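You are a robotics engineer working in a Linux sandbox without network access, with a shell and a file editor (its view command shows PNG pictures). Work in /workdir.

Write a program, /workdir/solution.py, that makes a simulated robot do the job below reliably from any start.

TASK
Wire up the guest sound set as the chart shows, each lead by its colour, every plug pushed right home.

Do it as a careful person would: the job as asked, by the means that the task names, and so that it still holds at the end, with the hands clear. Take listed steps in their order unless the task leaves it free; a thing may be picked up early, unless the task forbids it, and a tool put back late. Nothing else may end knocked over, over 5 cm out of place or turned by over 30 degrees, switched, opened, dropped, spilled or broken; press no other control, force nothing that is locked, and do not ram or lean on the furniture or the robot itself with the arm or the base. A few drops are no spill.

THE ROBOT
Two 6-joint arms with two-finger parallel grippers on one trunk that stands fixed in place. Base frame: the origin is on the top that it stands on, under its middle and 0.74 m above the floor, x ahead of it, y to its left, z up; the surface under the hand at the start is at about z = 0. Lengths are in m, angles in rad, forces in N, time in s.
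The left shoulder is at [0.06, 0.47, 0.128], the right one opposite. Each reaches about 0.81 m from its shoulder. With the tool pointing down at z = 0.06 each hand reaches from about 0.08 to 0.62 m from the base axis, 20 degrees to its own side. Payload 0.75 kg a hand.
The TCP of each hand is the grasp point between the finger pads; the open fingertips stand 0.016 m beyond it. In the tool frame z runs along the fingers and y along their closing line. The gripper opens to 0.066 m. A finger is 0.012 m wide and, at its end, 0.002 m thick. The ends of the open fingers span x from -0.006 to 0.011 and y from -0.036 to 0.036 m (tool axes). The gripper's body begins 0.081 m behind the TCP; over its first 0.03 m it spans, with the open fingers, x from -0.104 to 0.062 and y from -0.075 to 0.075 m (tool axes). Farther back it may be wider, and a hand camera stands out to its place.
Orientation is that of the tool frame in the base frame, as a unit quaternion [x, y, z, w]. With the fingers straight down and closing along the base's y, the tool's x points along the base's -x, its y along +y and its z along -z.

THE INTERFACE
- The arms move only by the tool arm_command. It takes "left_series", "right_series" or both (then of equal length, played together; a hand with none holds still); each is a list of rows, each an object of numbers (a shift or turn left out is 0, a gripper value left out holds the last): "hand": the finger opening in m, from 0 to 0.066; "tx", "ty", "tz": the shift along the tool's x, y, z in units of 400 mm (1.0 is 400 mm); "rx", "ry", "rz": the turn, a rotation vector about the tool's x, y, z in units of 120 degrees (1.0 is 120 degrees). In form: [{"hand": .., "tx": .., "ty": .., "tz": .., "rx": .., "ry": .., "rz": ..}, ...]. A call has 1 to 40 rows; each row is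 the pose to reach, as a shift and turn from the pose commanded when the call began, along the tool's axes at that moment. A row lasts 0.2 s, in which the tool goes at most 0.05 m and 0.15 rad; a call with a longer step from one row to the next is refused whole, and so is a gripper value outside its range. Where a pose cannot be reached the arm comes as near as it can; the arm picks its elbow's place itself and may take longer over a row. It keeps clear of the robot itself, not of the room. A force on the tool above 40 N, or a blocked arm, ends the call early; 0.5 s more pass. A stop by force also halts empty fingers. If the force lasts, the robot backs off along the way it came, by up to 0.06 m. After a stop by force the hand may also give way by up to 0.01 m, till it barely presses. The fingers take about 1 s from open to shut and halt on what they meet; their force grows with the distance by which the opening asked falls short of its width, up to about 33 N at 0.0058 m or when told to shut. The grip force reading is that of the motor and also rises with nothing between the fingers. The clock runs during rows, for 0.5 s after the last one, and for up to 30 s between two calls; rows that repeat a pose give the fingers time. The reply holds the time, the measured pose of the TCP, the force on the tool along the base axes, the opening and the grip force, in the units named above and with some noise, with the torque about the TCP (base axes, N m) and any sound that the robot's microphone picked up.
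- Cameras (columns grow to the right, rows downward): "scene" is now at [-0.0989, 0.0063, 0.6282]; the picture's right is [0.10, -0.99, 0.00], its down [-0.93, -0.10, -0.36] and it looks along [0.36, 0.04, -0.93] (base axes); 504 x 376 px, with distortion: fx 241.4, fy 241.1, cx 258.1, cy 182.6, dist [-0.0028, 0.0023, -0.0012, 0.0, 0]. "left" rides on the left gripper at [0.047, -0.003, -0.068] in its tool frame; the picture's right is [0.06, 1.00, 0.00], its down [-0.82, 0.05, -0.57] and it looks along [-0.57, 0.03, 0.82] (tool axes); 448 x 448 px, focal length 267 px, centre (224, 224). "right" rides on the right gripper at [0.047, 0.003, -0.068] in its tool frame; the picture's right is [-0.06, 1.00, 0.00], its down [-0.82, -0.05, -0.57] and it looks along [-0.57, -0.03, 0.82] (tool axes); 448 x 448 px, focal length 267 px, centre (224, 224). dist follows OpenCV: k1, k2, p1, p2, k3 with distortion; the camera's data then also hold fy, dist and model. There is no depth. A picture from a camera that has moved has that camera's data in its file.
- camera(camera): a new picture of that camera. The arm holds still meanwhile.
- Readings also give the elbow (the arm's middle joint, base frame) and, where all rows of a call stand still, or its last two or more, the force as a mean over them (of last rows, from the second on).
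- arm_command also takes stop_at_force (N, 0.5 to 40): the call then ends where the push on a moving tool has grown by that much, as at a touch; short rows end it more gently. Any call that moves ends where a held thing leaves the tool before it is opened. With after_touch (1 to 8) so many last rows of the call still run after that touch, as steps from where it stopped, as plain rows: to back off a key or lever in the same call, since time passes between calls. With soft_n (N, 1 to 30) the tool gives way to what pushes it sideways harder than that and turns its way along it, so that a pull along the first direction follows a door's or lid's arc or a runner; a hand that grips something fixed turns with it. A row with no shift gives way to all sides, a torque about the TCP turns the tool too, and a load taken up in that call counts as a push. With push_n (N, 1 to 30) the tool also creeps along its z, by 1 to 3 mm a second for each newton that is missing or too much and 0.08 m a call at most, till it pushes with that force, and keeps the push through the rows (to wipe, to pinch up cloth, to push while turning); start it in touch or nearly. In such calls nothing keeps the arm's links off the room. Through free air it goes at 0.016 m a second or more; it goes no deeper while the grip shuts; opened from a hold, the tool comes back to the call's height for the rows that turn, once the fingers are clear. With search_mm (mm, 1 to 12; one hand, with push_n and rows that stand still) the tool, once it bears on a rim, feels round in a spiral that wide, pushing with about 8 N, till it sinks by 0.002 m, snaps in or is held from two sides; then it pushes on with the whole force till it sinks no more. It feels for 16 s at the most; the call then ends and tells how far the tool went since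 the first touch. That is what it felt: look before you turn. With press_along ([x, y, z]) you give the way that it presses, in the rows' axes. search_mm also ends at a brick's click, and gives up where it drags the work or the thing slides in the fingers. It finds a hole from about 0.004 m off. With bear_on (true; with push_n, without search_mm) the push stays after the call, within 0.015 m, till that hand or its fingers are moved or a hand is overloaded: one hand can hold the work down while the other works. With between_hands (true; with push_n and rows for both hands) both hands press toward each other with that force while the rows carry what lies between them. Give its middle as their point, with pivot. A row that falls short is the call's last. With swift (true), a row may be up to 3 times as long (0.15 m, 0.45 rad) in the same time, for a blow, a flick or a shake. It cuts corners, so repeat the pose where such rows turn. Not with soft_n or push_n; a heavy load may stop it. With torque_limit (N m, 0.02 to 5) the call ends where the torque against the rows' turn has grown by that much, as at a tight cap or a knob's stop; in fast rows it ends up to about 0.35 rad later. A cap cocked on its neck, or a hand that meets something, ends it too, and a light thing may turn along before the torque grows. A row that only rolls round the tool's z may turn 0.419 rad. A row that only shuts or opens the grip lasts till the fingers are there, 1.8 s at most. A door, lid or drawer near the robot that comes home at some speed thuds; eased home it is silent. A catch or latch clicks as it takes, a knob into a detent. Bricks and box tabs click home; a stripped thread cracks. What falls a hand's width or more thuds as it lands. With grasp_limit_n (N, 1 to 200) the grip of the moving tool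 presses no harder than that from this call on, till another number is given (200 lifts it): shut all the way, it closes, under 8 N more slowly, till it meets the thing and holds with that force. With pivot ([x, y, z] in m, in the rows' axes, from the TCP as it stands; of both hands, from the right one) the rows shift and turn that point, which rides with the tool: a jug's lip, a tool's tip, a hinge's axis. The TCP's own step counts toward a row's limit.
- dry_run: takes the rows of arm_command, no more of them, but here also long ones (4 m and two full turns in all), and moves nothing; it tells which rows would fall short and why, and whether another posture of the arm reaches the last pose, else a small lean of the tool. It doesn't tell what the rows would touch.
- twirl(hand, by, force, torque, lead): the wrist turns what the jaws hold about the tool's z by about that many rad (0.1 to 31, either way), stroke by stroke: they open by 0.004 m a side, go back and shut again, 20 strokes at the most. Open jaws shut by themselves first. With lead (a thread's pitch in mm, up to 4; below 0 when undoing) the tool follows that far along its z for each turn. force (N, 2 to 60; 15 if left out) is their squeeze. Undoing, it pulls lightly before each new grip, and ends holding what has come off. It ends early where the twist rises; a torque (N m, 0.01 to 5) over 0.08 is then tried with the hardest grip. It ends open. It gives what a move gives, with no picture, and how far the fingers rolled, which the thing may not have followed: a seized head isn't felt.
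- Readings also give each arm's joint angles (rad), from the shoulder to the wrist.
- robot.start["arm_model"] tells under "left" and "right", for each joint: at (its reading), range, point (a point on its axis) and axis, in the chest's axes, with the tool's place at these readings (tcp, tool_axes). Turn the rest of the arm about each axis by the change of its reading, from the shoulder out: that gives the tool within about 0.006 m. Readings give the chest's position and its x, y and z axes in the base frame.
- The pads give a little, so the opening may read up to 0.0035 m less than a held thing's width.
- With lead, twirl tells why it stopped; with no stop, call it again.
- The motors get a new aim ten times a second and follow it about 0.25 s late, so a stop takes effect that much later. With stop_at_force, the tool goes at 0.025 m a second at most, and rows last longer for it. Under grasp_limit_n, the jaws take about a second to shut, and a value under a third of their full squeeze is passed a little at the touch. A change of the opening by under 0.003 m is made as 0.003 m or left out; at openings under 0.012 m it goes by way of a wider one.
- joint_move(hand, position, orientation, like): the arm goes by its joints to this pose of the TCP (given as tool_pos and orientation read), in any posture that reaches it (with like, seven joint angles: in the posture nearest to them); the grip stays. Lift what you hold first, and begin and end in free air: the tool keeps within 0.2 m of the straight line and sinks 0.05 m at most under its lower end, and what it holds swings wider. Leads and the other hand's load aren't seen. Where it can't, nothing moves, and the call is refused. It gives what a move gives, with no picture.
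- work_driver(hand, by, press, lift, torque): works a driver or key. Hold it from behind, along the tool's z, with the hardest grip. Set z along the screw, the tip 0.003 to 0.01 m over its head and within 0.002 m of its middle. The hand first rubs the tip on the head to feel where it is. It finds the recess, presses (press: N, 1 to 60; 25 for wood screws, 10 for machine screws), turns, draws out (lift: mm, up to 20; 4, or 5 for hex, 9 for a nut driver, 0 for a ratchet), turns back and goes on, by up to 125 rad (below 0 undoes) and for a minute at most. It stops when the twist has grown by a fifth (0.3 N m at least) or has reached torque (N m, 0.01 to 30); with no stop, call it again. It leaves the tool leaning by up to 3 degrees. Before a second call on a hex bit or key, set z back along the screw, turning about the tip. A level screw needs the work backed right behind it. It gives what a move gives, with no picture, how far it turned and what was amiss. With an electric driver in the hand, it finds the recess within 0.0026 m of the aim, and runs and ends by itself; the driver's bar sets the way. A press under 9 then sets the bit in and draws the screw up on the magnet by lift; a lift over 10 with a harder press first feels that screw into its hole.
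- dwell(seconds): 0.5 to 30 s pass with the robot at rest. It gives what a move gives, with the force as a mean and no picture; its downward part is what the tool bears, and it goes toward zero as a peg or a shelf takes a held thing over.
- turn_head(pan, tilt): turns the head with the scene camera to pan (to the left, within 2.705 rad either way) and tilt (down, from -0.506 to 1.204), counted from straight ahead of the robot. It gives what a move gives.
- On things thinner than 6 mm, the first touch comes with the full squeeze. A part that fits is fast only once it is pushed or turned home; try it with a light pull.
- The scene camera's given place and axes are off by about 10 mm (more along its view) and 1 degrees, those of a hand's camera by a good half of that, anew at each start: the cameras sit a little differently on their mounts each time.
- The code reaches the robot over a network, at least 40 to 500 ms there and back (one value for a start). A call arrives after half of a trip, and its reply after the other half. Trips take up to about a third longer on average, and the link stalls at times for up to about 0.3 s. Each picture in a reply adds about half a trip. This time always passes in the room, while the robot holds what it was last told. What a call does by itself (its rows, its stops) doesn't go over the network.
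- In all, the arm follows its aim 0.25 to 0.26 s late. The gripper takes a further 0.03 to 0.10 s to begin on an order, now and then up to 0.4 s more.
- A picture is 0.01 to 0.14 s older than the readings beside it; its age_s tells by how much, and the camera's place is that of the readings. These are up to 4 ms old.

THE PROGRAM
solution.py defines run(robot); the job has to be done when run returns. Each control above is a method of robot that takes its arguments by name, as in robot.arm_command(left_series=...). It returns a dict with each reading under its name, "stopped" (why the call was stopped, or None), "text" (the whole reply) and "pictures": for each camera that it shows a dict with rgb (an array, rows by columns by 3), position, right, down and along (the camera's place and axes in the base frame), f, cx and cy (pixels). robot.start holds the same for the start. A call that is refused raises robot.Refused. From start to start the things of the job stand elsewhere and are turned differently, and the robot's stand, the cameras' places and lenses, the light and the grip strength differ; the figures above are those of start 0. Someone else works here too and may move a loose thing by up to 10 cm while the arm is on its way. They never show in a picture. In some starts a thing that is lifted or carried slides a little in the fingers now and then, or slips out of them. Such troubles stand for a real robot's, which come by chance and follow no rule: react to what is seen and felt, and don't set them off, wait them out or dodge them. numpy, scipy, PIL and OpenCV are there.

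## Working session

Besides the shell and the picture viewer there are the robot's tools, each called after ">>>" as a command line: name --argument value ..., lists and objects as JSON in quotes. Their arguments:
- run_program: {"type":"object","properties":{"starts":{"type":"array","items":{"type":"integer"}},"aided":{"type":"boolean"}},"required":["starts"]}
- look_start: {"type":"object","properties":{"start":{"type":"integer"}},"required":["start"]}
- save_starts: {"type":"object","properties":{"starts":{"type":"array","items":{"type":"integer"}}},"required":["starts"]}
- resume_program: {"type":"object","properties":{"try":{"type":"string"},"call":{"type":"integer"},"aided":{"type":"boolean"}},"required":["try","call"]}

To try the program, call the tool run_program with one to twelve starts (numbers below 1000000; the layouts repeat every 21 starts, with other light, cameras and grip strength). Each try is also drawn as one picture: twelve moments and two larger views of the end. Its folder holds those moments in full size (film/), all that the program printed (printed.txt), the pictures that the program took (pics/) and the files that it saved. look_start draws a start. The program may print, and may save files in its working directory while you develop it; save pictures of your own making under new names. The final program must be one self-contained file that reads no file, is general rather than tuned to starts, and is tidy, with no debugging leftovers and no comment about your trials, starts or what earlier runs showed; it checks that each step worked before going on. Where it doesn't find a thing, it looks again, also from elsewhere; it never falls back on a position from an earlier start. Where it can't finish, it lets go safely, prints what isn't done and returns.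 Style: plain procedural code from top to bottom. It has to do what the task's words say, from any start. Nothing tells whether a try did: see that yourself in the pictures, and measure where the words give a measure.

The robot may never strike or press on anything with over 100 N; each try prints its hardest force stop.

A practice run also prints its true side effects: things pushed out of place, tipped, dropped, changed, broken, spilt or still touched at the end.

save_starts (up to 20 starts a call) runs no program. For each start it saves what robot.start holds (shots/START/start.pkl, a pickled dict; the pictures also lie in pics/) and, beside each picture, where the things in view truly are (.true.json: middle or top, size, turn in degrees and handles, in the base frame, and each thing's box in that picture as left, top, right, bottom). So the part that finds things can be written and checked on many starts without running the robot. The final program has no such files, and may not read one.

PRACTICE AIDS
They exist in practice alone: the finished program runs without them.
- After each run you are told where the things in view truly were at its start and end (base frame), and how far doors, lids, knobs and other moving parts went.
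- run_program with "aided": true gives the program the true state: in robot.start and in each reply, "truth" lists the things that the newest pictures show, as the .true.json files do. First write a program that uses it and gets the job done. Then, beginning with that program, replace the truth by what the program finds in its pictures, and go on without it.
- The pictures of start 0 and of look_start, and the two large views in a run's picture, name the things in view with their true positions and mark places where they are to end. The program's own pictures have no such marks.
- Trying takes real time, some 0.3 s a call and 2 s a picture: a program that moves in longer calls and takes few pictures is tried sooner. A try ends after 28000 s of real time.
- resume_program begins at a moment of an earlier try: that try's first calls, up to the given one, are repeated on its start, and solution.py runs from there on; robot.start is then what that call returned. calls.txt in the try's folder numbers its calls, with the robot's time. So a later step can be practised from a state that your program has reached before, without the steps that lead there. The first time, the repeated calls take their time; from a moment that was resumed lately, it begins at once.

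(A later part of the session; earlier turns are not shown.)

```bash
cd /workdir && cat src/80_pick.py
```

```text
# ---------------------------------------------------------------- taking a plug

def tool_for(pose, held):
    """The tool's pose that puts a held plug at this pose."""
    R = pose[1] @ held[1].T
    return pose[0] - R @ held[0], R


def held_pose(bot, arm):
    p, R = tool_pose(bot, arm)
    return p + R @ arm.held[0], R @ arm.held[1]


def backed_off(pose, by):
    return pose[0] - by * pose[1][:, 2], pose[1]


def settle(bot, arm, pose):
    for _ in range(3):
        if not move(bot, arm, [pose], step=0.015):
            raise Trouble("the %s hand met something" % arm.name)
        if np.linalg.norm(tool_pose(bot, arm)[0] - pose[0]) < 0.0012 or arm.force[2] > 9:
            return


def seek(bot, arm, job, near):
    """Looks over the table, from one place after another, for a plug of the lead; takes the one nearest to a point."""
    front = box_pose(bot.state[bot.boxes["audio interface"].slots])[0]
    for k, (back, aside, heading) in enumerate(LOOKOUTS):
        poses = [(front + [-back + ahead, (aside - inward) * arm.side, 0.16], tool_axes(np.radians(heading * arm.side), -0.3))
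                 for ahead in (0.0, 0.04) for inward in (0.0, 0.04)]
        if travel(bot, arm, poses, 0.066) is None:
            continue
        view = bot.overview = look(bot, arm)
        found = find_plugs(bot, view, job.colour, job.kind, (0.0, view.p[1] - 0.3), (front[0], view.p[1] + 0.3))
        fitted = [fit_lying(view, job.colour, job.kind, pose, 0.003) for score, pose in found if score > (0.65 if k else 0.85)]
        if any(fitted):
            return min(filter(None, fitted), key=lambda pose: np.linalg.norm(pose[0] - BARREL / 2 * pose[1][:, 0] - near))
    raise Trouble("no loose %s plug is to be seen" % job.colour)


def cords_round(view, job, pose):
    """Places round a lying plug, in its frame, at which another cord or plug shows, on the table or raised."""
    own = np.zeros(view.rgb.shape[:2], np.float32)
    for part in (plug_corners(pose, job.kind, 0.001), corners(pose, [-0.08, -0.004, -0.004], [-BARREL, 0.004, 0.002])):
        cover(view, own, (part - view.p) @ view.R)
    share = np.max([colour_share(view, colour) * (1 - own * (colour == job.colour)) for colour in COLOURS], axis=0)
    grid = table_grid((-0.07, -0.025), (0.04, 0.025), -job.kind.across[1], 0.001)
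    seen = [sample(share, world_pixels(view, pose[0] + (grid + height * UP) @ pose[1].T)) for height in (0.003, 0.009)]
    return grid[np.max(seen, axis=0) > 0.6]


def within(cords, back, front, aside):
    return cords[(cords[:, 0] > back) & (cords[:, 0] < front) & (np.abs(cords[:, 1]) < aside)]


def grasp_pose(pose, kind, grasp):
    """The tool's pose with its fingers astride a lying plug and their lowest corner a little above the table."""
    pitch = pose[1][2, 0] - np.clip(pose[1][2, 0], -0.09, 0.09)
    R = tool_axes(heading_of(pose[1][:, 0]) + grasp.turn, grasp.tilt + pitch * np.cos(grasp.turn), grasp.lean)
    drop = 0.005 * abs(R[2, 0]) + (grasp.gap / 2 + 0.002) * abs(R[2, 1])
    depth = (kind.across[1] - grasp.floor - drop) / -R[2, 2]
    return pose[0] + grasp.station * pose[1][:, 0] + depth * R[:, 2] - R @ PAD, R


def plan_grasp(bot, arm, kind, pose, cords, failed):
    """The plainest grasp that has room and pinches no cord. Only a firm one serves to plug in; the others, to move the plug."""
    grasps, crossed = [], len(within(cords, -0.045, kind.pin, 0.002)) > 8
    over_cords = 0.006 if kind.flat else kind.across[1] - 0.0012
    for station, spare in product((-0.019, -0.023, -0.015, -0.01, -0.005, -0.038, -0.046, -0.054), (0.014, 0.01, 0.006)):
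        gap = spare + (2 * kind.across[0] if station > -BARREL else 0.006)
        fouled = len(within(cords, station - 0.009, station + 0.006, gap / 2 + 0.002))
        for (tilt, floor), lean, back in product(((15, 0.0003), (22, 0.0003), (8, 0.0003), (3, over_cords), (-12, 0.0003)),
                                                 (0, 6, -6, 12, -12, 18, -18, 25, -25), (0, 1)):
            pinched = 0 if floor > 0.002 and not crossed else fouled
            pinched += 60 * sum(abs(station - old.station) < 0.006 and floor <= old.floor for old in failed)
            firm = -0.025 < station < -0.012 and tilt > 5 and not back and pinched < 10
            cost = (abs(station + 0.019) * 100 + (0.014 - spare) * (150 if lean == 0 else -50) + abs(lean) * 0.3
                    + abs(tilt - 15) * 0.15 + 4 * (not firm) + 8 * back + 1.5 * np.sqrt(pinched))
            if station > -BARREL or (tilt > 10 and not back):
                grasps.append((cost, SimpleNamespace(station=station, gap=gap, tilt=np.radians(tilt), lean=np.radians(lean),
                                                     floor=floor, turn=np.pi * back, firm=firm)))
    points = {gap: hand_points(gap) for gap in {grasp.gap for _, grasp in grasps}}
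    for _, grasp in sorted(grasps, key=lambda pair: pair[0]):
        goal = grasp_pose(pose, kind, grasp)
        if all(fits(bot, arm, backed_off(goal, by), points[grasp.gap], 0.003) for by in (0.0, 0.04)):
            return grasp
    raise Trouble("the fingers have no room round the plug")


def see_held(arm, view):
    """Measures how the plug lies in the fingers, and hides it from the search for the box."""
    kind, (eye, axes) = arm.job.kind, arm.mount
    near, hidden = (axes.T @ (arm.held[0] - eye), axes.T @ arm.held[1]), finger_mask(view, arm.mount, arm.gap, 1)
    for spread in ([0.02, 0.06, 0.03, 0.002, 0.001, 0.002], [0.04, 0.2, 0.06, 0.007, 0.001, 0.004]):
        (t, R), share = fit_plug(view, arm.job.colour, kind, near, np.array(spread), hidden)
        if share > 0.85:
            break
    if share < 0.6 or arm.gap < EMPTY_GAP:
        raise Trouble("the %s plug is not in the fingers" % arm.job.colour)
    arm.held = eye + axes @ t, axes @ R
    cover(view, view.hidden, plug_corners((t, R), kind, 0.002))
    cover(view, view.hidden, corners((t, R), np.r_[0.0, np.negative(kind.hole)], np.r_[kind.pin + 0.0005, kind.hole]))


def pad_on_plug(arm):
    return arm.held[1].T @ (PAD - arm.held[0])


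def holds_well(arm, slack=0.0):
    """Whether the pads lie squarely on the barrel's rear half, so that the plug can be pushed home."""
    station, _, height = pad_on_plug(arm)
    tilt, ahead = np.arcsin(arm.held[1][2, 0]), arm.held[1][0, 0] < 0
    return (ahead and -0.028 - slack < station < -0.0115 + slack and height < -0.0018 + slack + arm.job.slack
            and 0.08 - 30 * slack < tilt < 0.5 + 30 * slack and arm.gap < 2 * arm.job.kind.across[0] + 0.001)


def close_on(bot, arm, job, pose, force=200):
    """Shuts the fingers on a plug that lies at this pose between them."""
    p, R = tool_pose(bot, arm)
    along = unit(R.T @ pose[1][:, 0] * [1, 0, 1])
    side = np.array([0.0, -np.sign(along[0]), 0.0])
    arm.job, arm.held = job, (R.T @ (pose[0] - p) * [1, 0, 1], np.column_stack([along, side, np.cross(along, side)]))
    set_grip(bot, arm, 0.0, force)
    if arm.gap < EMPTY_GAP:
        raise Trouble("the fingers missed the %s plug" % job.colour)


def let_go(bot, arm):
    """Opens the fingers a little and draws them up off the plug."""
    set_grip(bot, arm, min(0.066, max(arm.gap, 0.012) + 0.009))
    arm.held = arm.job = None
    p, R = tool_pose(bot, arm)
    move(bot, arm, [backed_off((p, R), 0.022)], step=0.012)


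def lift(bot, arm, pose, station, cords):
    """Lifts the plug off the table; from under a cord it is first drawn out lengthwise."""
    (p, R), kind = tool_pose(bot, arm), arm.job.kind
    ways, over = [[backed_off((p, R), 0.025)]], within(cords, -BARREL - RELIEF, kind.pin, 0.002)[:, 0]
    if len(over) > 8:
        length = over.min() - kind.pin - 0.015 if over.mean() > station else over.max() + BARREL + RELIEF + 0.01
        free = p + 0.002 * UP + length * level(heading_of(pose[1][:, 0])), R
        ways.insert(0, [(p + 0.002 * UP, R), free, backed_off(free, 0.025)])
    way = next((way for way in ways if passable(bot, arm, true_joints(bot, arm), way, arm_points(arm, arm.gap), 0.0)), ways[-1])
    if not move(bot, arm, way, step=0.012):
        raise Trouble("the %s plug did not come up" % arm.job.colour)


def grab(bot, arm, job, pose):
    """Steers the fingers down round a lying plug, shuts them and lifts it; tells whether it is fit to be plugged in.

    Where the fingers catch a cord along with the plug, they let go again. A grasp counts as failed till the plug is up.
    """
    cords, grasp = np.zeros((0, 3)), None
    for height, slip in ((0.04, 0.004), (0.012, 0.002)):
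        last, grasp = grasp, plan_grasp(bot, arm, job.kind, pose, cords, job.failed)
        goal = grasp_pose(pose, job.kind, grasp)
        if last is None or last.turn != grasp.turn:
            if travel(bot, arm, [backed_off(goal, 0.04)], grasp.gap, 0.003) is None:
                raise Trouble("the %s hand has no free way to the %s plug" % (arm.name, job.colour))
        if last is not None:
            move(bot, arm, [backed_off(goal, by) for by in (0.03, height)], max(grasp.gap, 0.018))
        view = look(bot, arm)
        pose = fit_lying(view, job.colour, job.kind, pose, slip)
        if pose is None or pose[0][2] > 0.75 * SOCKET_HEIGHT:
            raise Trouble("no loose %s plug lies where one was seen" % job.colour)
        if last is None:
            cords = cords_round(view, job, pose)
    if grasp.gap < 0.018:
        set_grip(bot, arm, grasp.gap)
    job.failed.append(grasp)
    settle(bot, arm, grasp_pose(pose, job.kind, grasp))
    close_on(bot, arm, job, pose, 200 if grasp.firm else 12)
    if arm.gap > (2 * job.kind.across[0] - 0.0001 if grasp.station > -BARREL else 0.0085) and len(job.failed) < 3:
        let_go(bot, arm)
        return False
    lift(bot, arm, pose, grasp.station, cords)
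    job.failed.clear()
    if not grasp.firm:
        return False
    see_held(arm, look(bot, arm))
    if holds_well(arm):
        return True
    job.slack = min(0.003, job.slack + 0.001)
    return False


def clear_spots(bot, arm, kind, near):
    """Poses for a plug on the bare table, well off the boxes, the best first.

    A good one is bare and near, has not been tried, and leaves a plugged-in cord slack, should the fingers be in its loop.
    """
    view = bot.overview
    taken = np.maximum(np.max([colour_share(view, colour) for colour in COLOURS], axis=0), 0.05 * view.hidden)
    front = min(bot.state[box.slots][0] for box in bot.boxes.values())
    centres = table_grid((0.12, near[0][1] - 0.15), (front - 0.06, near[0][1] + 0.15), 0.003, 0.015).reshape(-1, 3)
    anchors = [socket_pose(bot, job.box, job.y)[0] for job in bot.jobs
               if job.inside and job.arm is arm and job.colour != arm.job.colour]
    tried = sum(np.exp(-((centres - place) ** 2).sum(1) / 0.06 ** 2) for place in arm.job.laid)
    zone, spots = block((-0.045, -0.022, 0.0), (kind.pin, 0.022, 0.0), 0.003), []
    for heading in np.radians([0, -45, -90]) * arm.side:
        uv = world_pixels(view, centres[:, None] + zone @ turn(UP * heading).T)
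        span = sum(np.linalg.norm(centres - BARREL * level(heading) - anchor, axis=1) for anchor in anchors)
        cost = (30 * np.where(in_picture(view, uv), sample(taken, uv), 0.05).mean(1)
                + 8 * np.linalg.norm(centres - near[0], axis=1) + 0.4 * abs(wrap(heading - heading_of(near[1][:, 0])))
                + tried + 50 * np.maximum(0, span - SLACK_CORD))
        spots += [(price, centre, heading) for price, centre in zip(cost, centres)]
    spots.sort(key=lambda spot: spot[0])
    return [(centre * [1, 1, 0] + kind.across[1] * UP, turn(UP * heading)) for _, centre, heading in spots[:150]]


def put_down(bot, arm):
    """Lays the held plug on a bare part of the table and lets go; returns its place there."""
    kind, points = arm.job.kind, hand_points(0.035)

    def over(spot):
        p, R = tool_for(spot, arm.held)
        heading = heading_of(R[:, 1]) - np.pi / 2
        tilt = np.arcsin(R[:, 2] @ level(heading))
        kept = np.clip(tilt, -0.2, 0.45)
        return p + (0.012 + 0.04 * abs(tilt - kept)) * UP, tool_axes(heading, kept)

    goals = (goal for goal in map(over, clear_spots(bot, arm, kind, held_pose(bot, arm)))
             if all(fits(bot, arm, backed_off(goal, by), points, 0.012) for by in (0.0, 0.025)))
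    travel(bot, arm, goals, None, 0.004)
    p, R = tool_pose(bot, arm)
    lowest = min(((plug_points(kind) @ arm.held[1].T + arm.held[0]) @ R.T)[:, 2].min(), (FINGER @ R.T)[:, 2].min())
    shift(bot, arm, UP * (0.001 - lowest - p[2]), step=0.01, stop_at_force=12.0)
    place = held_pose(bot, arm)[0]
    arm.job.laid.append(place)
    let_go(bot, arm)
    return place


def take(bot, arm, job):
    """Ends with a plug of the job's lead held well; one that cannot be taken so is first moved to a better place.

    A cord that is moved may draw a small box along, so such boxes are measured anew.
    """
    near = np.array([2.0, 0.0, 0.0])
    for k in range(6):
        for other in bot.jobs:
            if other.inside and other.arm is arm and len(other.box.sockets) == 1 and (k or other.colour == job.colour):
                survey(bot, arm, other.box)
        pose = seek(bot, arm, job, near)
        if grab(bot, arm, job, pose):
            return
        near = pose[0] if arm.held is None else put_down(bot, arm)
    raise Trouble("the %s plug cannot be taken squarely" % job.colour)
```

```bash
cd /workdir && cat src/00_head.py src/50_plugs.py src/55_scene.py src/70_boxes.py src/85_insert.py
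```

```text
"""Wires up the guest sound set: four leads, eight plugs, each steered home by the hand's camera."""

from itertools import product
from types import SimpleNamespace

import cv2
import numpy as np
from scipy.spatial.transform import Rotation

UP = np.array([0.0, 0.0, 1.0])
JOINTS = [0, 1, 3, 4, 5, 6]
DEAD_BAND = np.array([0.0062, 0.0098, 0.0068, 0.0026, 0.0017, 0.0056])
STIFFNESS = np.array([80.0, 200.0, 220.0, 42.0, 60.0, 20.0])
FINGER = np.array([[-0.0161, 0.0046, -0.03], [0.0007, 0.0, 0.016], [0.011, 0.0, 0.016], [0.0181, 0.0171, -0.02]])
PAD = np.array([0.006, 0.0, 0.016])
TRAVEL_HEIGHTS = {False: (0.09, 0.13, 0.2), True: (0.06, 0.085, 0.12)}
ELBOW_ROOM = 0.105
HEAD_POSES = ((0.0, 1.08), (0.15, 0.95), (-0.15, 1.18), (-0.1, 0.85))
# Where a hand looks for plugs: so far before the interface, so far to its own side, and its heading in degrees.
LOOKOUTS = ((0.11, 0.22, -90), (0.2, 0.18, 10), (0.2, 0.05, -10), (0.05, 0.1, -130),
            (0.1, 0.1, 70), (0.11, -0.02, -90), (0.2, -0.15, -20))
EMPTY_GAP = 0.002
FOLLOW_THROUGH, HARDEST = 12.0, 33.0
SLACK_CORD = 0.45
MOUTH = 0.0025

# A box's frame: the middle of its front's lower edge, x into the box. Sockets are (label, y, kind).
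BOX_DEPTH, BOX_ROUNDING, SOCKET_HEIGHT = 0.1, 0.0055, 0.0304
BOXES = {
    "jingle player": dict(paint="grey", push=12, width=0.11, height=0.0603, ring=0.00955, sockets=[("OUT", 0.0, "mini")]),
    "mic preamp": dict(paint="green", push=12, width=0.09, height=0.063, ring=0.01015, sockets=[("OUT", 0.0, "jack")]),
    "audio interface": dict(paint="black", push=22, width=0.24, height=0.067, ring=0.01035, sockets=[
        ("AUX", 0.085, "mini"), ("MIC", 0.03, "jack"), ("PHONES", -0.03, "jack"), ("USB", -0.085, "flat")]),
    "headphone amp": dict(paint="orange", push=12, width=0.09, height=0.0635, ring=0.00995, sockets=[("IN", 0.0, "jack")]),
    "field recorder": dict(paint="grey", push=12, width=0.11, height=0.061, ring=0.01002, sockets=[("USB", 0.0, "flat")]),
}

# Where the chart draws the sockets, if its green panel is at -1 and its orange one at 1.
CHART_SOCKETS = (-1.67, -1.0, -0.45, -0.16, 0.15, 0.43, 1.0, 1.67)

# A plug's frame: the middle of its barrel's front, x along the pin. Sizes across are half sizes.
# home: how far the barrel may seem to stand off its box when the plug is right in.
BARREL, RELIEF = 0.03, 0.01
KINDS = {
    "mini": SimpleNamespace(flat=False, across=(0.0059, 0.0059), pin=0.014, hole=(0.00219, 0.00219), home=0.0006),
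    "jack": SimpleNamespace(flat=False, across=(0.00685, 0.00685), pin=0.03, hole=(0.00363, 0.00363), home=0.0007),
    "flat": SimpleNamespace(flat=True, across=(0.00895, 0.0056), pin=0.009, hole=(0.00663, 0.00281), home=0.001),
}

# hue: the way from the table's colour in (log red/green, log blue/green); tint: weights that bring the colour out;
# ink: the angle of that way, from the paper's colour, for its line on the chart.
COLOURS = {
    "red": SimpleNamespace(hue=(1.05, 0.24), tint=(1.0, -1.2, 0.0), ink=-0.03),
    "yellow": SimpleNamespace(hue=(0.0, -1.0), tint=(0.0, 1.0, -1.2), ink=-1.3),
    "blue": SimpleNamespace(hue=(-0.9, 0.87), tint=(-1.0, 0.0, 1.0), ink=1.98),
    "purple": SimpleNamespace(hue=(0.55, 1.34), tint=(0.0, -1.0, 1.0), ink=1.12),
}


class Trouble(Exception):
    """A step did not work out."""


# ---------------------------------------------------------------- plugs and cords in pictures

def world_pixels(view, points):
    return pixels(view, (np.asarray(points) - view.p) @ view.R)


def chroma(rgb):
    logs = np.log(np.maximum(rgb, 0) + 6)
    return logs[..., [0, 2]] - logs[..., [1]]


def table_colour(view):
    """The usual colour of the table before the boxes, which shows this camera's colour cast."""
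    x, y = np.meshgrid(np.arange(0.08, 0.4, 0.005), np.arange(-0.35, 0.5, 0.005))
    uv = world_pixels(view, np.dstack([x, y, 0 * x]))
    rgb = sample(view.smooth, uv)[in_picture(view, uv)]
    return np.median(chroma(rgb[rgb.sum(1) > 0.6 * np.percentile(rgb.sum(1), 90)]), axis=0)


def colour_share(view, colour):
    """How surely each pixel has a lead's colour, from 0 to 1."""
    hue, change = np.array(COLOURS[colour].hue), chroma(view.smooth) - view.wood
    along, aside = change @ hue / (hue @ hue), np.abs(change @ [hue[1], -hue[0]]) / (hue @ hue)
    return (np.clip((along - 0.4) / 0.2, 0, 1) * np.clip((0.5 * along - aside) / 0.1, 0, 1)).astype(np.float32)


def cover(view, mask, points):
    """Marks the hull of these points, given in the camera's frame, in a mask."""
    if points[:, 2].max() > 0.02:
        hull = cv2.convexHull(np.clip(pixels(view, points), -3000, 3000).astype(np.int32))
        cv2.fillConvexPoly(mask, hull, 1.0)


def corners(pose, low, high):
    return np.stack(np.meshgrid(*zip(low, high)), -1).reshape(-1, 3) @ pose[1].T + pose[0]


def plug_corners(pose, kind, margin):
    half = np.add(kind.across, margin)
    return corners(pose, np.r_[-BARREL - RELIEF - margin, -half], np.r_[margin, half])


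def off_table(bot, view):
    """Where a picture shows boxes, what stands behind them, or plugs that are in already."""
    mask = np.zeros(view.rgb.shape[:2], np.float32)
    for box in bot.boxes.values():
        pose = box_pose(bot.state[box.slots])
        hull = corners(pose, [0.006, -box.width / 2, 0.0], [BOX_DEPTH, box.width / 2, box.height + 0.01])
        cover(view, mask, (hull - view.p) @ view.R)
    for job in bot.jobs:
        if job.inside:
            cover(view, mask, (plug_corners(socket_pose(bot, job.box, job.y), job.kind, 0.005) - view.p) @ view.R)
    return mask


def table_grid(low, high, height, pitch):
    x, y = np.meshgrid(np.arange(low[0], high[0], pitch), np.arange(low[1], high[1], pitch))
    return np.dstack([x, y, np.full_like(x, height)])


def find_plugs(bot, view, colour, kind, low, high):
    """Plugs of a colour lying on the table between low and high, best first, as (score, pose)."""
    pitch, wide = 0.0015, kind.across[0]
    grid = table_grid(np.subtract(low, 0.04), np.add(high, 0.04), kind.across[1], pitch)
    uv = world_pixels(view, grid)
    share = sample(colour_share(view, colour) * (1 - off_table(bot, view)), uv) * in_picture(view, uv)
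    dx, dy = np.meshgrid(*[np.arange(-24, 25) * pitch] * 2)
    scores, headings = [], np.radians(np.arange(0, 360, 7.5))
    for heading in headings:
        along, aside = dx * np.cos(heading) + dy * np.sin(heading), np.abs(dy * np.cos(heading) - dx * np.sin(heading))
        zones = ((1.0, (np.abs(along) < 0.014) & (aside < wide - 0.0005)),
                 (0.3, (along < -0.017) & (along > -0.034) & (aside < 0.002)),
                 (-0.8, (np.abs(along + 0.007) < 0.025) & (np.abs(aside - wide - 0.005) < 0.0025)),
                 (-0.6, (along > 0.019) & (along < 0.03) & (aside < 0.004)))
        scores.append(cv2.filter2D(share, -1, sum(weight * zone / zone.sum() for weight, zone in zones)))
    best, way, found = np.max(scores, axis=0), np.argmax(scores, axis=0), []
    while len(found) < 4:
        at = np.unravel_index(best.argmax(), best.shape)
        if best[at] < 0.55:
            break
        heading = wrap(headings[way[at]])
        found.append((float(best[at]), (grid[at] + BARREL / 2 * level(heading), turn(UP * heading))))
        away = (grid - grid[at]) @ turn(UP * heading)
        best[(np.abs(away[..., 0]) < 0.03) & (np.abs(away[..., 1]) < 1.7 * wide)] = 0.0
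    return found


def plug_outline(kind, R, t):
    """The silhouette of a plug's coloured part, whose frame is R, t in the camera's frame."""
    (wide, high), at = kind.across, lambda x: t + x * R[:, 0]
    if kind.flat:
        barrel = rounded_box(R, t, [-BARREL, -wide, -high], [0.0, wide, high], 0.002, (14, 10, 4))
    else:
        barrel = joined([flanks(R, t, (0.0015 - BARREL, wide), (-0.0015, wide), 16),
                         rim(R, t, 0.0, 1, wide, 0.0013, 32), rim(R, t, -BARREL, -1, wide, 0.0013, 32)])
    relief = flanks(R, t, (-BARREL - RELIEF, 0.0027), (-BARREL, 0.004), 8)
    return joined([clear_of(barrel, at(-BARREL - 0.002), at(-BARREL - 0.02), 0.0044),
                   clear_of(relief, at(0.003 - BARREL), at(0.01 - BARREL), high + 0.0005)])


def fit_plug(view, colour, kind, pose, spread, hidden):
    """Fits a plug near a pose in the camera's frame; spread is in turns about and shifts along its axes.

    Returns the pose and the share of its outline that lies on edges.
    """
    middle = np.array([BARREL / 2, 0.0, 0.0])

    def moved(x):
        R = pose[1] @ turn(x[:3])
        return pose[0] + pose[1] @ (x[3:] - middle) + R @ middle, R

    outline = lambda x: [plug_outline(kind, *moved(x)[::-1])]
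    groups = [(view.smooth @ np.float32(COLOURS[colour].tint), True, 7, 0.5)]
    starts = search_outline(view, edge_grain(3 * colour_share(view, colour), hidden), outline, np.zeros(6),
                            np.diag(np.square(spread)), 4000, keep=2)
    found = [fit_outline(view, outline, groups, start, lambda x: x / spread, (5, 4, 3, 2, 2), hidden) for start in starts]
    x, _, [(hits, count)] = max(found, key=lambda fit: 2 * fit[2][0][0] - fit[2][0][1])
    return moved(x), hits / max(count, 30)


def fit_lying(view, colour, kind, pose, slip):
    """Refines the pose of a plug that lies within slip of a guess; None if it is not there.

    Other cords may hide a part of its outline, if the rest fits all the better.
    """
    near = view.R.T @ (pose[0] - view.p), view.R.T @ pose[1]
    others = np.max([colour_share(view, other) for other in COLOURS if other != colour], axis=0)
    covered = np.maximum(view.hidden, cv2.dilate(np.float32(others > 0.5), np.ones((5, 5))))
    for hidden, least in ((view.hidden, 0.65), (covered, 0.8)):
        (t, R), share = fit_plug(view, colour, kind, near, np.array([0.06, 0.06, 0.04 + 15 * slip, slip, slip, 0.003]), hidden)
        if share > least:
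            return view.p + view.R @ t, view.R @ R
    return None


# ---------------------------------------------------------------- the head's camera

def scene_view(bot):
    view = make_view(bot.robot.camera(camera="scene")["pictures"]["scene"])
    view.wood = table_colour(view)
    return view


def paint_share(view, paint):
    """How surely each pixel has a box's paint, judged against the table's colour and brightness."""
    change, light = chroma(view.smooth) - view.wood, view.smooth.sum(2) + 1
    table = sample(light, world_pixels(view, table_grid((0.1, -0.3), (0.3, 0.35), 0.0, 0.005)))
    bright = np.log(light / np.median(table))
    ramp = lambda value, low, high: np.clip((value - low) / (high - low), 0, 1)
    share = {"green": ramp(change @ [-0.9, -0.45], 0.12, 0.35), "orange": ramp(change @ [0.5, -0.85], 0.15, 0.4),
             "black": ramp(bright, -0.45, -0.85) * ramp(change @ [-0.9, -0.45], 0.35, 0.12),
             "grey": ramp(change @ [-0.45, 0.89], 0.07, 0.17) * ramp(bright, -0.9, -0.6)}[paint]
    share = cv2.morphologyEx(share.astype(np.float32), cv2.MORPH_OPEN, np.ones((2, 2), np.uint8))
    return cv2.morphologyEx(share, cv2.MORPH_CLOSE, np.ones((5, 5), np.uint8))


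def find_box(view, box, right, left):
    """A box's x, y and heading in the head's picture, with y between right and left; or None."""
    share, w, h = paint_share(view, box.paint), box.width / 2, box.height
    across, steps = np.arange(0.005 - w, w, 0.01), np.linspace(0.1, 0.9, 4)
    inside = np.array([[s * BOX_DEPTH, y, h] for s in steps for y in across]
                      + [[0.0, y, s * h] for s in steps[:3] for y in across])
    outside = np.array([[-0.01, y, 0.0] for y in np.linspace(-w, w, 7)]
                       + [[s * BOX_DEPTH, side * (w + 0.01), 0.0] for s in steps for side in (1, -1)])
    grid, best = table_grid((0.2, right), (0.5, left), 0.0, 0.007).reshape(-1, 1, 3), (0.0, None)
    for heading in np.radians(np.arange(-40, 41, 8)):
        at = lambda points: sample(share, world_pixels(view, grid + points @ turn(UP * heading).T))
        score = at(inside).mean(1) - np.minimum(at(outside), at(outside + h * UP)).mean(1)
        best = max(best, (score.max(), np.r_[grid[score.argmax(), 0, :2], heading]), key=lambda pair: pair[0])
    if best[0] < 0.35:
        return None

    def outline(x):
        p, R = box_pose(x)
        return box_outline(box, view.R.T @ R, view.R.T @ (p - view.p))[:1]

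    spread = np.array([0.006, 0.01, 0.12])
    start = search_outline(view, edge_grain(np.sqrt(view.smooth), 0 * share), outline, best[1], np.diag(spread ** 2), 2000)[0]
    return fit_outline(view, outline, [(view.smooth, False, 6, 1.0)], start, lambda x: (x - best[1]) / spread, (2, 2, 1))[0]


def find_boxes(bot, view):
    """The boxes' places by name. The two pale boxes are told apart by the end of the row at which they stand."""
    places = {name: find_box(view, box, -0.45, 0.55) for name, box in bot.boxes.items() if box.paint != "grey"}
    if any(place is None for place in places.values()):
        return None
    ys = [place[1] for place in places.values()]
    places["jingle player"] = find_box(view, bot.boxes["jingle player"], max(ys) + 0.05, max(ys) + 0.27)
    places["field recorder"] = find_box(view, bot.boxes["field recorder"], min(ys) - 0.27, min(ys) - 0.05)
    return None if any(place is None for place in places.values()) else places


# ---------------------------------------------------------------- the boxes

def calibrate_hand(bot, arm):
    """Finds how the hand's camera sits on its mount, and its colour cast, over the bare table."""
    for x, y, heading in ((0.2, 0.22, -0.6), (0.22, 0.15, -1.2), (0.24, 0.28, -0.2)):
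        travel(bot, arm, [(np.array([x, y * arm.side, 0.15]), tool_axes(heading * arm.side, -0.1))], 0.034)
        view = make_view(bot.robot.camera(camera=arm.name)["pictures"][arm.name])
        given = arm.R.T @ (view.p - arm.p), arm.R.T @ view.R
        arm.mount, arm.wood = fit_mount(view, given, arm.gap), table_colour(view)
        if arm.mount is not None:
            return
    arm.mount = given


def spot_boxes(bot):
    """The boxes' places as the head sees them, with both arms out of its way."""
    for arm in bot.arms.values():
        park(bot, arm)
    for pan, tilt in HEAD_POSES:
        bot.robot.turn_head(pan=pan, tilt=tilt)
        places = find_boxes(bot, scene_view(bot))
        if places is not None:
            return places
    raise Trouble("the five boxes are not to be seen")


def survey(bot, arm, box, y=0.0):
    """Measures a box with the empty hand's camera; if it is not where it was, the head looks for it first."""
    for back, up, again in ((0.05, 0.07, False), (0.07, 0.12, False), (0.07, 0.1, True), (0.09, 0.09, False)):
        if again:
            set_box(bot, box, spot_boxes(bot)[box.name] + bot.scene_shift, [0.01, 0.01, 0.05])
        p, R = socket_pose(bot, box, y)
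        poses = [(p + R @ [-back, -aside * arm.side, up + rise],
                  tool_axes(heading_of(R[:, 0]) + 7 * aside * arm.side, tilt, lean))
                 for rise in (0.0, 0.03) for aside in (0.0, 0.03, 0.06) for tilt, lean in leanings((8, 0, -7), (0, 10))]
        if travel(bot, arm, poses, 0.06) is not None:
            view = look(bot, arm)
            if see_box(bot, arm, view, box, 30000):
                return view
            loosen(bot, box.slots, [0.012, 0.012, 0.06])
    raise Trouble("the %s is not to be found" % box.name)


def push_box(bot, arm, box, aside, goal):
    """Pushes a box's front with the open fingertips, so far aside of its middle, toward a goal; then measures it anew."""
    (p, R), heading, gap = box_pose(bot.state[box.slots]), bot.state[box.slots][2], 0.045
    course, facing = np.clip([heading_of(goal - p), 0.0], heading - 0.45, heading + 0.45)
    way, offset, before = level(course), aside * R[:, 1], 0.012 + 0.03 * abs(heading - facing)
    axes = [tool_axes(facing, tilt, lean) for tilt, lean in leanings((26, 22), (0, 7, 14, 21))]
    poses = [(p + offset - before * way + UP * (height + gap / 2 * abs(tool[2, 1])) - tool @ PAD, tool)
             for height in (0.024, 0.046) for tool in axes]
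    if travel(bot, arm, poses, gap, 0.002) is not None:
        thrust(bot, arm, tool_pose(bot, arm), PAD, way, 0.008, before + (goal - p) @ way, box.push)
        end, tool = tool_pose(bot, arm)
        set_box(bot, box, [*(end + tool @ FINGER[1] - offset)[:2], facing], [0.004, 0.01, 0.07])
        shift(bot, arm, 0.012 * UP - 0.018 * level(facing))
        survey(bot, arm, box)


def seat(bot, arm, box):
    """Slides a box back against the rail, so that it stands firm when a plug is pushed in.

    One that was drawn out of the row first goes toward its place. If it ends askew, it is pushed again nearer to the
    corner that stands out.
    """
    if box.seated_at is not None and abs(bot.state[box.slots][1] - box.seated_at[1]) > 0.012:
        push_box(bot, arm, box, 0.0, box_pose(box.seated_at - [0.02, 0.0, 0.0])[0])
    for aside in (0.0, 0.01, 0.016):
        x, y, heading = bot.state[box.slots]
        if aside and abs(heading) < 0.07:
            break
        push_box(bot, arm, box, aside * np.sign(heading), np.array([x + 0.14, y, 0.0]))
    box.seated_at = bot.state[box.slots]


def is_seated(bot, box):
    return box.seated_at is not None and np.all(np.abs(bot.state[box.slots] - box.seated_at) < [0.018, 0.03, 0.1])


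def prepare(bot):
    """Finds the boxes, reads the chart, has each arm learn its camera and its own errors, and seats the boxes."""
    places = spot_boxes(bot)
    for name, box in bot.boxes.items():
        set_box(bot, box, places[name], [0.007, 0.008, 0.045])
    for axis in (12, 13):
        bot.cov[axis::3, axis::3] += 0.013 ** 2
    bot.jobs, bot.scene_shift = read_chart(bot), np.zeros(3)
    for arm, names in zip(bot.arms.values(), (("mic preamp", "audio interface", "jingle player"),
                                              ("headphone amp", "field recorder"))):
        calibrate_hand(bot, arm)
        for name in names:
            survey(bot, arm, bot.boxes[name])
            bot.scene_shift += (bot.state[bot.boxes[name].slots] - places[name]) * [1, 1, 0] / len(places)
        for name in names:
            seat(bot, arm, bot.boxes[name])
        park(bot, arm)


# ---------------------------------------------------------------- plugging in

def held_tip(arm):
    return arm.held[0] + arm.job.kind.pin * arm.held[1][:, 0]


def tool_at(bot, arm, job, depth):
    """The tool's pose that puts the held plug's tip this deep into its socket. A very small turn is not worth making."""
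    (p, R), axes = socket_pose(bot, job.box, job.y), tool_pose(bot, arm)[1]
    wanted = R @ turn([job.roll, 0.0, 0.0]) @ arm.held[1].T
    axes = axes if np.linalg.norm(turn_of(wanted @ axes.T)) < 0.014 else wanted
    return p + depth * R[:, 0] - axes @ held_tip(arm), axes


def tip_of(bot, arm, job):
    """Where the held plug's tip is in its socket's frame."""
    (p, R), (socket, axes) = tool_pose(bot, arm), socket_pose(bot, job.box, job.y)
    return axes.T @ (p + R @ held_tip(arm) - socket)


def watch(bot, arm, job):
    """Measures plug and socket in one picture."""
    view = look(bot, arm)
    see_held(arm, view)
    if not see_box(bot, arm, view, job.box):
        loosen(bot, job.box.slots, [0.01, 0.01, 0.05])
        if not see_box(bot, arm, view, job.box, 30000):
            raise Trouble("the %s is not where it was" % job.box.name)


def bring(bot, arm, job):
    """Carries the plug to just before its socket; rolls it about its axis if the arm needs the room."""
    points = hand_points(arm.gap + 0.009)
    for job.roll in np.radians((0,) if job.kind.flat else (0, 8, -8, 16, -16, 24, -24)):
        if fits(bot, arm, tool_at(bot, arm, job, job.kind.pin), points, 0.002):
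            if travel(bot, arm, [tool_at(bot, arm, job, -0.025)], None, 0.004) is not None:
                break
    else:
        raise Trouble("the %s plug has no free way to the %s" % (job.colour, job.box.name))
    watch(bot, arm, job)
    if not is_seated(bot, job.box):
        raise Trouble("the %s has been moved" % job.box.name)


def step_to(bot, arm, job, depth):
    move(bot, arm, [tool_at(bot, arm, job, depth)], step=0.012)


def steer(bot, arm, job):
    """Brings the tip onto the socket's mouth. It always goes forward, since joints that turn back land less exactly."""
    for k in range(12):
        if not holds_well(arm, 0.0012):
            raise Trouble("the %s plug has slid in the fingers" % job.colour)
        depth = tip_of(bot, arm, job)[0]
        if depth > -0.0015:
            step_to(bot, arm, job, -0.014)
            depth = tip_of(bot, arm, job)[0]
        step_to(bot, arm, job, depth + max(0.0012, -0.5 * depth - 0.0005))
        watch(bot, arm, job)
        tip = tip_of(bot, arm, job)
        if tip[0] > -0.006 and np.hypot(*tip[1:]) < 0.0007 + 0.00015 * k:
            return
    raise Trouble("the %s plug does not come onto its socket" % job.colour)


def push_in(bot, arm, job, most, mouth):
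    """Pushes the held plug along its socket's axis; tells whether it snapped home."""
    way = socket_pose(bot, job.box, job.y)[1][:, 0]
    far = job.kind.pin + min(0.005, -0.01 - pad_on_plug(arm)[0])
    return thrust(bot, arm, tool_at(bot, arm, job, 0.0), held_tip(arm), way, 0.0025, far, most, mouth)


def insert(bot, arm, job):
    """Plugs the held plug in, as far as the grip on its barrel can push it, and lets go."""
    bring(bot, arm, job)
    for _ in range(4):
        steer(bot, arm, job)
        for _ in range(3):
            job.inside = True
            if push_in(bot, arm, job, 24, MOUTH):
                return let_go(bot, arm)
            view = look(bot, arm)
            see_held(arm, view)
            see_box(bot, arm, view, job.box)
            depth = tip_of(bot, arm, job)[0]
            job.inside = depth > MOUTH
            if not job.inside or not holds_well(arm):
                break
        if depth > 0.5 * job.kind.pin:
            return let_go(bot, arm)
        step_to(bot, arm, job, -0.012)
        job.inside = False
        watch(bot, arm, job)
    raise Trouble("the %s plug does not enter the %s" % (job.colour, job.box.name))


def shove(bot, arm, job):
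    """Pushes home a plug that stands out: shut on the strain relief, the fingers bear on the barrel's back."""
    (p, R), heading = job.pose, heading_of(socket_pose(bot, job.box, job.y)[1][:, 0])
    axes = [tool_axes(heading, *angles) for angles in leanings((20, 26), (0, 8, 16, 24))]
    goals = [(p - 0.0385 * R[:, 0] + 0.0065 * tool[:, 2] - tool @ PAD, tool) for tool in axes]
    ends = (backed_off(goal, 0.015) for goal in goals if posture(arm, (goal[0] + job.out * R[:, 0], goal[1])) is not None)
    above = travel(bot, arm, ends, 0.02, 0.002)
    if above is None:
        raise Trouble("the %s hand has no free way to the %s" % (arm.name, job.box.name))
    settle(bot, arm, backed_off(above, -0.015))
    close_on(bot, arm, job, job.pose)
    job.roll = turn_of(socket_pose(bot, job.box, job.y)[1].T @ held_pose(bot, arm)[1])[0]
    push_in(bot, arm, job, 30, -np.inf)
    job.shoves += 1
    let_go(bot, arm)


def inspect(bot, arm, job):
    """Looks at a socket and notes whether its plug is in it, and how far that still stands out."""
    view = survey(bot, arm, job.box, job.y)
    p, R = socket_pose(bot, job.box, job.y)
    for out, spread in ((0.002, [0.02, 0.02, 0.02, 0.004, 0.0005, 0.0003]),
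                        (job.kind.pin / 2, [0.05, 0.06, 0.05, 0.3 * job.kind.pin, 0.001, 0.001])):
        near = view.R.T @ (p - out * R[:, 0] - view.p), view.R.T @ R
        (t, axes), share = fit_plug(view, job.colour, job.kind, near, np.array(spread), view.hidden)
        if share > 0.85:
            break
    job.pose = view.p + view.R @ t, view.R @ axes
    job.inside, job.out = share > 0.6, (p - job.pose[0]) @ R[:, 0]
    job.home = job.inside and job.out < job.kind.home + 0.0003 * min(2, job.shoves)
```

```bash
cd /workdir && cat src/57_chart.py src/60_room.py; cat /tmp/r1.py; cat dev/r.py; cat dev/mk.sh; cat dev/story.sh
```

```text
# ---------------------------------------------------------------- the chart

def chart_lines(bot, view):
    """The colour, against the paper, of the line that hangs from each socket on the chart; or None.

    The chart draws the boxes as panels in the order of BOXES. The green and the orange one give its place and scale.
    """
    front = box_pose(bot.state[bot.boxes["audio interface"].slots])[0]
    y, z = np.meshgrid(np.arange(0.45, -0.45, -0.002), np.arange(0.3, 0.02, -0.002))
    uv = world_pixels(view, front + np.dstack([np.full_like(y, 0.2), y, z]))
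    shares = [sample(paint_share(view, paint), uv) for paint in ("green", "orange")]
    green, orange = (2 * cv2.GaussianBlur(share, (0, 0), 7, sigmaY=12) - cv2.blur(share, (61, 81)) for share in shares)
    pairs = np.minimum(green, np.roll(cv2.dilate(orange, np.ones((9, 41))), -100, axis=1)) * (z > 0.11)
    row, column = np.unravel_index(pairs.argmax(), pairs.shape)
    if pairs[row, column] < 0.4:
        return None
    grid = np.dstack(np.indices(z.shape)[::-1]).astype(float)
    left, right = (np.average(grid, (0, 1), share * np.all(np.abs(grid - [column + step, row]) < [wide, 32], axis=2))
                   for share, step, wide in zip(shares, (0, 100), (20, 36)))
    across = (right - left) / 2
    aside, down = np.meshgrid(np.linspace(-0.09, 0.09, 7), np.linspace(0.62, 0.85, 6))

    def strip(place):
        at = (left + right) / 2 + (place + aside)[..., None] * across + down[..., None] * across[::-1] * [-1, 1]
        return chroma(sample(view.smooth, sample(np.float32(uv), at))).mean(0)

    paper = np.median(np.vstack([strip(-1.33), strip(1.33)]), axis=0)
    return [max(strip(place) - paper, key=np.linalg.norm) for place in CHART_SOCKETS]


def read_chart(bot):
    """One job for each plug. On each side the small boxes come first, from the outside in, and then the interface's
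    sockets, from the middle out, so that no cord is wound round another."""
    sockets = [(box, *socket) for box in bot.boxes.values() for socket in box.sockets]
    places = [socket_pose(bot, box, y)[0][1] - bot.state[bot.boxes["audio interface"].slots][1] for box, _, y, _ in sockets]
    for pan, tilt in HEAD_POSES:
        bot.robot.turn_head(pan=pan, tilt=tilt)
        leads = {colour: [] for colour in COLOURS}
        for k, line in enumerate(chart_lines(bot, scene_view(bot)) or []):
            leads[min(COLOURS, key=lambda colour: abs(wrap(heading_of(line) - COLOURS[colour].ink)))].append(k)
        if all(len(ends) == 2 and sockets[ends[0]][3] == sockets[ends[1]][3] for ends in leads.values()):
            break
    else:
        raise Trouble("the chart cannot be read")
    jobs = []
    for colour, ends in leads.items():
        side = places[ends[0]] + places[ends[1]]
        for k in ends:
            box, label, y, kind = sockets[k]
            order = (side < 0, len(box.sockets), abs(y), -abs(places[k]))
            jobs.append(SimpleNamespace(colour=colour, box=box, label=label, y=y, kind=KINDS[kind], order=order,
                                        arm=bot.arms["left" if side > 0 else "right"],
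                                        slack=0.0, laid=[], failed=[], shoves=0, inside=False, home=False))
    return sorted(jobs, key=lambda job: job.order)


# ---------------------------------------------------------------- keeping clear

def block(low, high, pitch):
    steps = [np.linspace(a, b, int(np.ceil((b - a) / pitch)) + 1) for a, b in zip(low, high)]
    return np.stack(np.meshgrid(*steps), -1).reshape(-1, 3)


def hand_points(gap):
    """Points on the fingers, the gripper's body, its camera and the wrist, in the tool frame."""
    depth = np.arange(0.0, 0.098, 0.004)[:, None]
    x = 0.0007 - 0.365 * depth + np.linspace(0, 1, 4) * (0.0103 + 0.565 * depth)
    fingers = [np.dstack(np.broadcast_arrays(x, side * (gap / 2 + 0.002 + 0.42 * depth), 0.016 - depth)).reshape(-1, 3)
               for side in (1, -1)]
    return np.vstack(fingers + [block((-0.104, -0.075, -0.111), (0.062, 0.075, -0.081), 0.03),
                                block((0.03, -0.025, -0.1), (0.075, 0.025, -0.05), 0.025),
                                block((-0.04, -0.04, -0.2), (0.04, 0.04, -0.12), 0.04)])


def plug_points(kind):
    return block((-BARREL, -kind.across[0], -kind.across[1]), (kind.pin, *kind.across), 0.02)


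def arm_points(arm, gap):
    """Points on the hand and on the plug that it holds."""
    held = [] if arm.held is None else [plug_points(arm.job.kind) @ arm.held[1].T + arm.held[0]]
    return np.vstack([hand_points(gap)] + held)


def room(bot, points):
    """How far the nearest of these points stays from the boxes, the plugs in them, the pole and the arms' feet."""
    x, y, z = points.T
    least = min((np.hypot(x, y) - np.interp(z, [0.058, 0.062, 0.1, 0.11], [0.05, 0.04, 0.04, 0.026])).min(),
                (np.hypot(x - 0.06, np.abs(y) - 0.47) - np.interp(z, [0.02, 0.03], [0.105, 0.07])).min())
    blocks = [(box_pose(bot.state[box.slots]), (front, -box.width / 2, -1.0), (BOX_DEPTH, box.width / 2, top))
              for box in bot.boxes.values() for front, top in ((0.0, box.height), (0.04, 0.08))]
    blocks += [(socket_pose(bot, job.box, job.y), (-0.05, -0.009, -1.0), (0.0, 0.009, 0.007)) for job in bot.jobs if job.inside]
    for (p, R), low, high in blocks:
        local = (points - p) @ R
        beyond = np.maximum(low - local, local - high)
        least = min(least, (np.linalg.norm(np.maximum(beyond, 0), axis=1) + np.minimum(beyond.max(1), 0)).min())
    return least


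def elbow_in(arm, q, more=0.0):
    """The left upper arm must not swing far out to the side, where the wall is."""
    return arm.side < 0 or 0.3 * np.sin(-q[1]) * np.sin(q[0]) + 0.057 * abs(np.cos(q[0])) < ELBOW_ROOM + more


def posture(arm, pose):
    """Joint angles for a pose, or None."""
    away = heading_of(pose[0] - arm.point[0])
    roll = wrap(heading_of(pose[1][:, 1]) - np.pi / 2 - away)
    q = inverse(arm, *pose, np.array([-away * arm.side, 0.1, 1.8, 0.0, 1.2, roll * arm.side]))
    return q if q is not None and elbow_in(arm, q) else None


def room_at(bot, pose, points):
    return room(bot, pose[0] + points @ pose[1].T)


def fits(bot, arm, pose, points, margin):
    return room_at(bot, pose, points) >= margin and posture(arm, pose) is not None


def passable(bot, arm, q, poses, points, margin):
    path = joint_path(arm, q, poses, 0.015)
    return path is not None and all((elbow_in(arm, step, 0.005) or not elbow_in(arm, q))
                                    and room_at(bot, forward(arm, step), points) >= margin for step in path)


def ways_out(bot, arm, q, points, height):
    """Joint angles in the open, at least this high, to which a straight way leads from q."""
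    p, R = forward(arm, q)[:2]
    rise, found = max(0.0, height - p[2]), []
    margin = min(0.008, room_at(bot, (p, R), points) - 0.002)
    upright = tool_axes(heading_of(R[:, 1]) - np.pi / 2, -0.17)
    top, ahead, inward = p + rise * UP, level(0.0), level(-arm.side * np.pi / 2)
    for pose in ((top, R), (p - rise * R[:, 2], R), (top - 0.02 * ahead, R), (top, upright),
                 (top + 0.025 * unit(p * [1, 1, 0]), R), (top - 0.02 * ahead + 0.03 * inward, upright),
                 (top + 0.04 * ahead + 0.04 * inward, upright), (top + 0.08 * inward, upright)):
        if len(found) < 2 and room_at(bot, pose, points) >= 0.012 and passable(bot, arm, q, [pose], points, margin):
            found.append(joint_path(arm, q, [pose])[-1])
    return found


def find_route(bot, arm, goal, points, heights):
    """Poses that lead up, across and down to the goal with everything clear; or None."""
    start, end = true_joints(bot, arm), posture(arm, goal)
    for height in heights:
        for up in ways_out(bot, arm, start, points, height):
            for down in ways_out(bot, arm, end, points, height):
                first, last = forward(arm, up)[:2], forward(arm, down)[:2]
                middle = np.clip((first[0] + last[0]) / 2, [0.18, -0.25, height], [0.25, 0.25, height])
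                neutral = [[(p, tool_axes(heading_of(p - arm.point[0]), 0.0))]
                           for p in (middle, np.array([0.2, 0.15 * arm.side, height]))]
                for via in [[], [(middle, first[1])], [(middle, last[1])]] + neutral:
                    if passable(bot, arm, up, via + [last], points, 0.01):
                        return [first] + via + [last, goal]
    return None


def travel(bot, arm, goals, grip, margin=0.01):
    """Goes to the first of the goals that has room and a free way; returns it, or None. With no grip, it carries a plug."""
    points = arm_points(arm, arm.gap if grip is None else grip)
    for goal in goals:
        route = fits(bot, arm, goal, points, margin) and find_route(bot, arm, goal, points, TRAVEL_HEIGHTS[grip is None])
        if route:
            if not move(bot, arm, route, grip, wait=1):
                raise Trouble("the %s arm was stopped on its way" % arm.name)
            return goal
    return None


def park(bot, arm):
    goal = np.array([0.3, 0.42 * arm.side, 0.26]), tool_axes(0.0, 0.0)
    if np.linalg.norm(tool_pose(bot, arm)[0] - goal[0]) > 0.03 and travel(bot, arm, [goal], 0.04) is None:
        raise Trouble("the %s hand has no free way" % arm.name)


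def leanings(tilts, leans):
    """Pairs of tilt and lean in radians; the earlier in their lists, the sooner."""
    pairs = sorted((i + j, j, tilt, side * lean) for i, tilt in enumerate(tilts) for j, lean in enumerate(leans)
                   for side in ((1, -1) if lean else (1,)))
    return [np.radians(pair[2:]) for pair in pairs]


RUN,CALL='036_start5602',581
def go(bot,job):
    for _ in range(3):
        if not attempt(bot, connect, job): recover(bot, job.arm)
        elif job.home: break
def STEP(bot):
    for j in [bot.jobs[5],bot.jobs[4],bot.jobs[7]]+bot.jobs[4:]: go(bot,j)
    park(bot,bot.arms['right']); bot.robot.camera(camera='scene')
def run(robot):
    robot=Spy(robot)
    try:
        bot=snapshot(robot,RUN,CALL); STEP(bot)
    except Exception: dbg('CRASH',traceback.format_exc()); raise
    finally: dump()
#!/bin/bash
cd /workdir; (python3 dev/devsrc.py; cat dev/logger.py "$@") > solution.py; python3 -m py_compile solution.py && rm -rf __pycache__
#!/bin/bash
cd /workdir; for d in runs/$1_*; do echo == $d $(cat $d/printed.txt) puts $(grep -c PUT $d/dbg.txt) pinch $(grep -c PINCH $d/dbg.txt); grep -E "TROUBLE|SHOVE|STOP|NO ROUTE|THRUST F|REFUSED|CRASH|see_box.*False" $d/dbg.txt | cut -c1-130 | grep -v "hand on something"; done
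```

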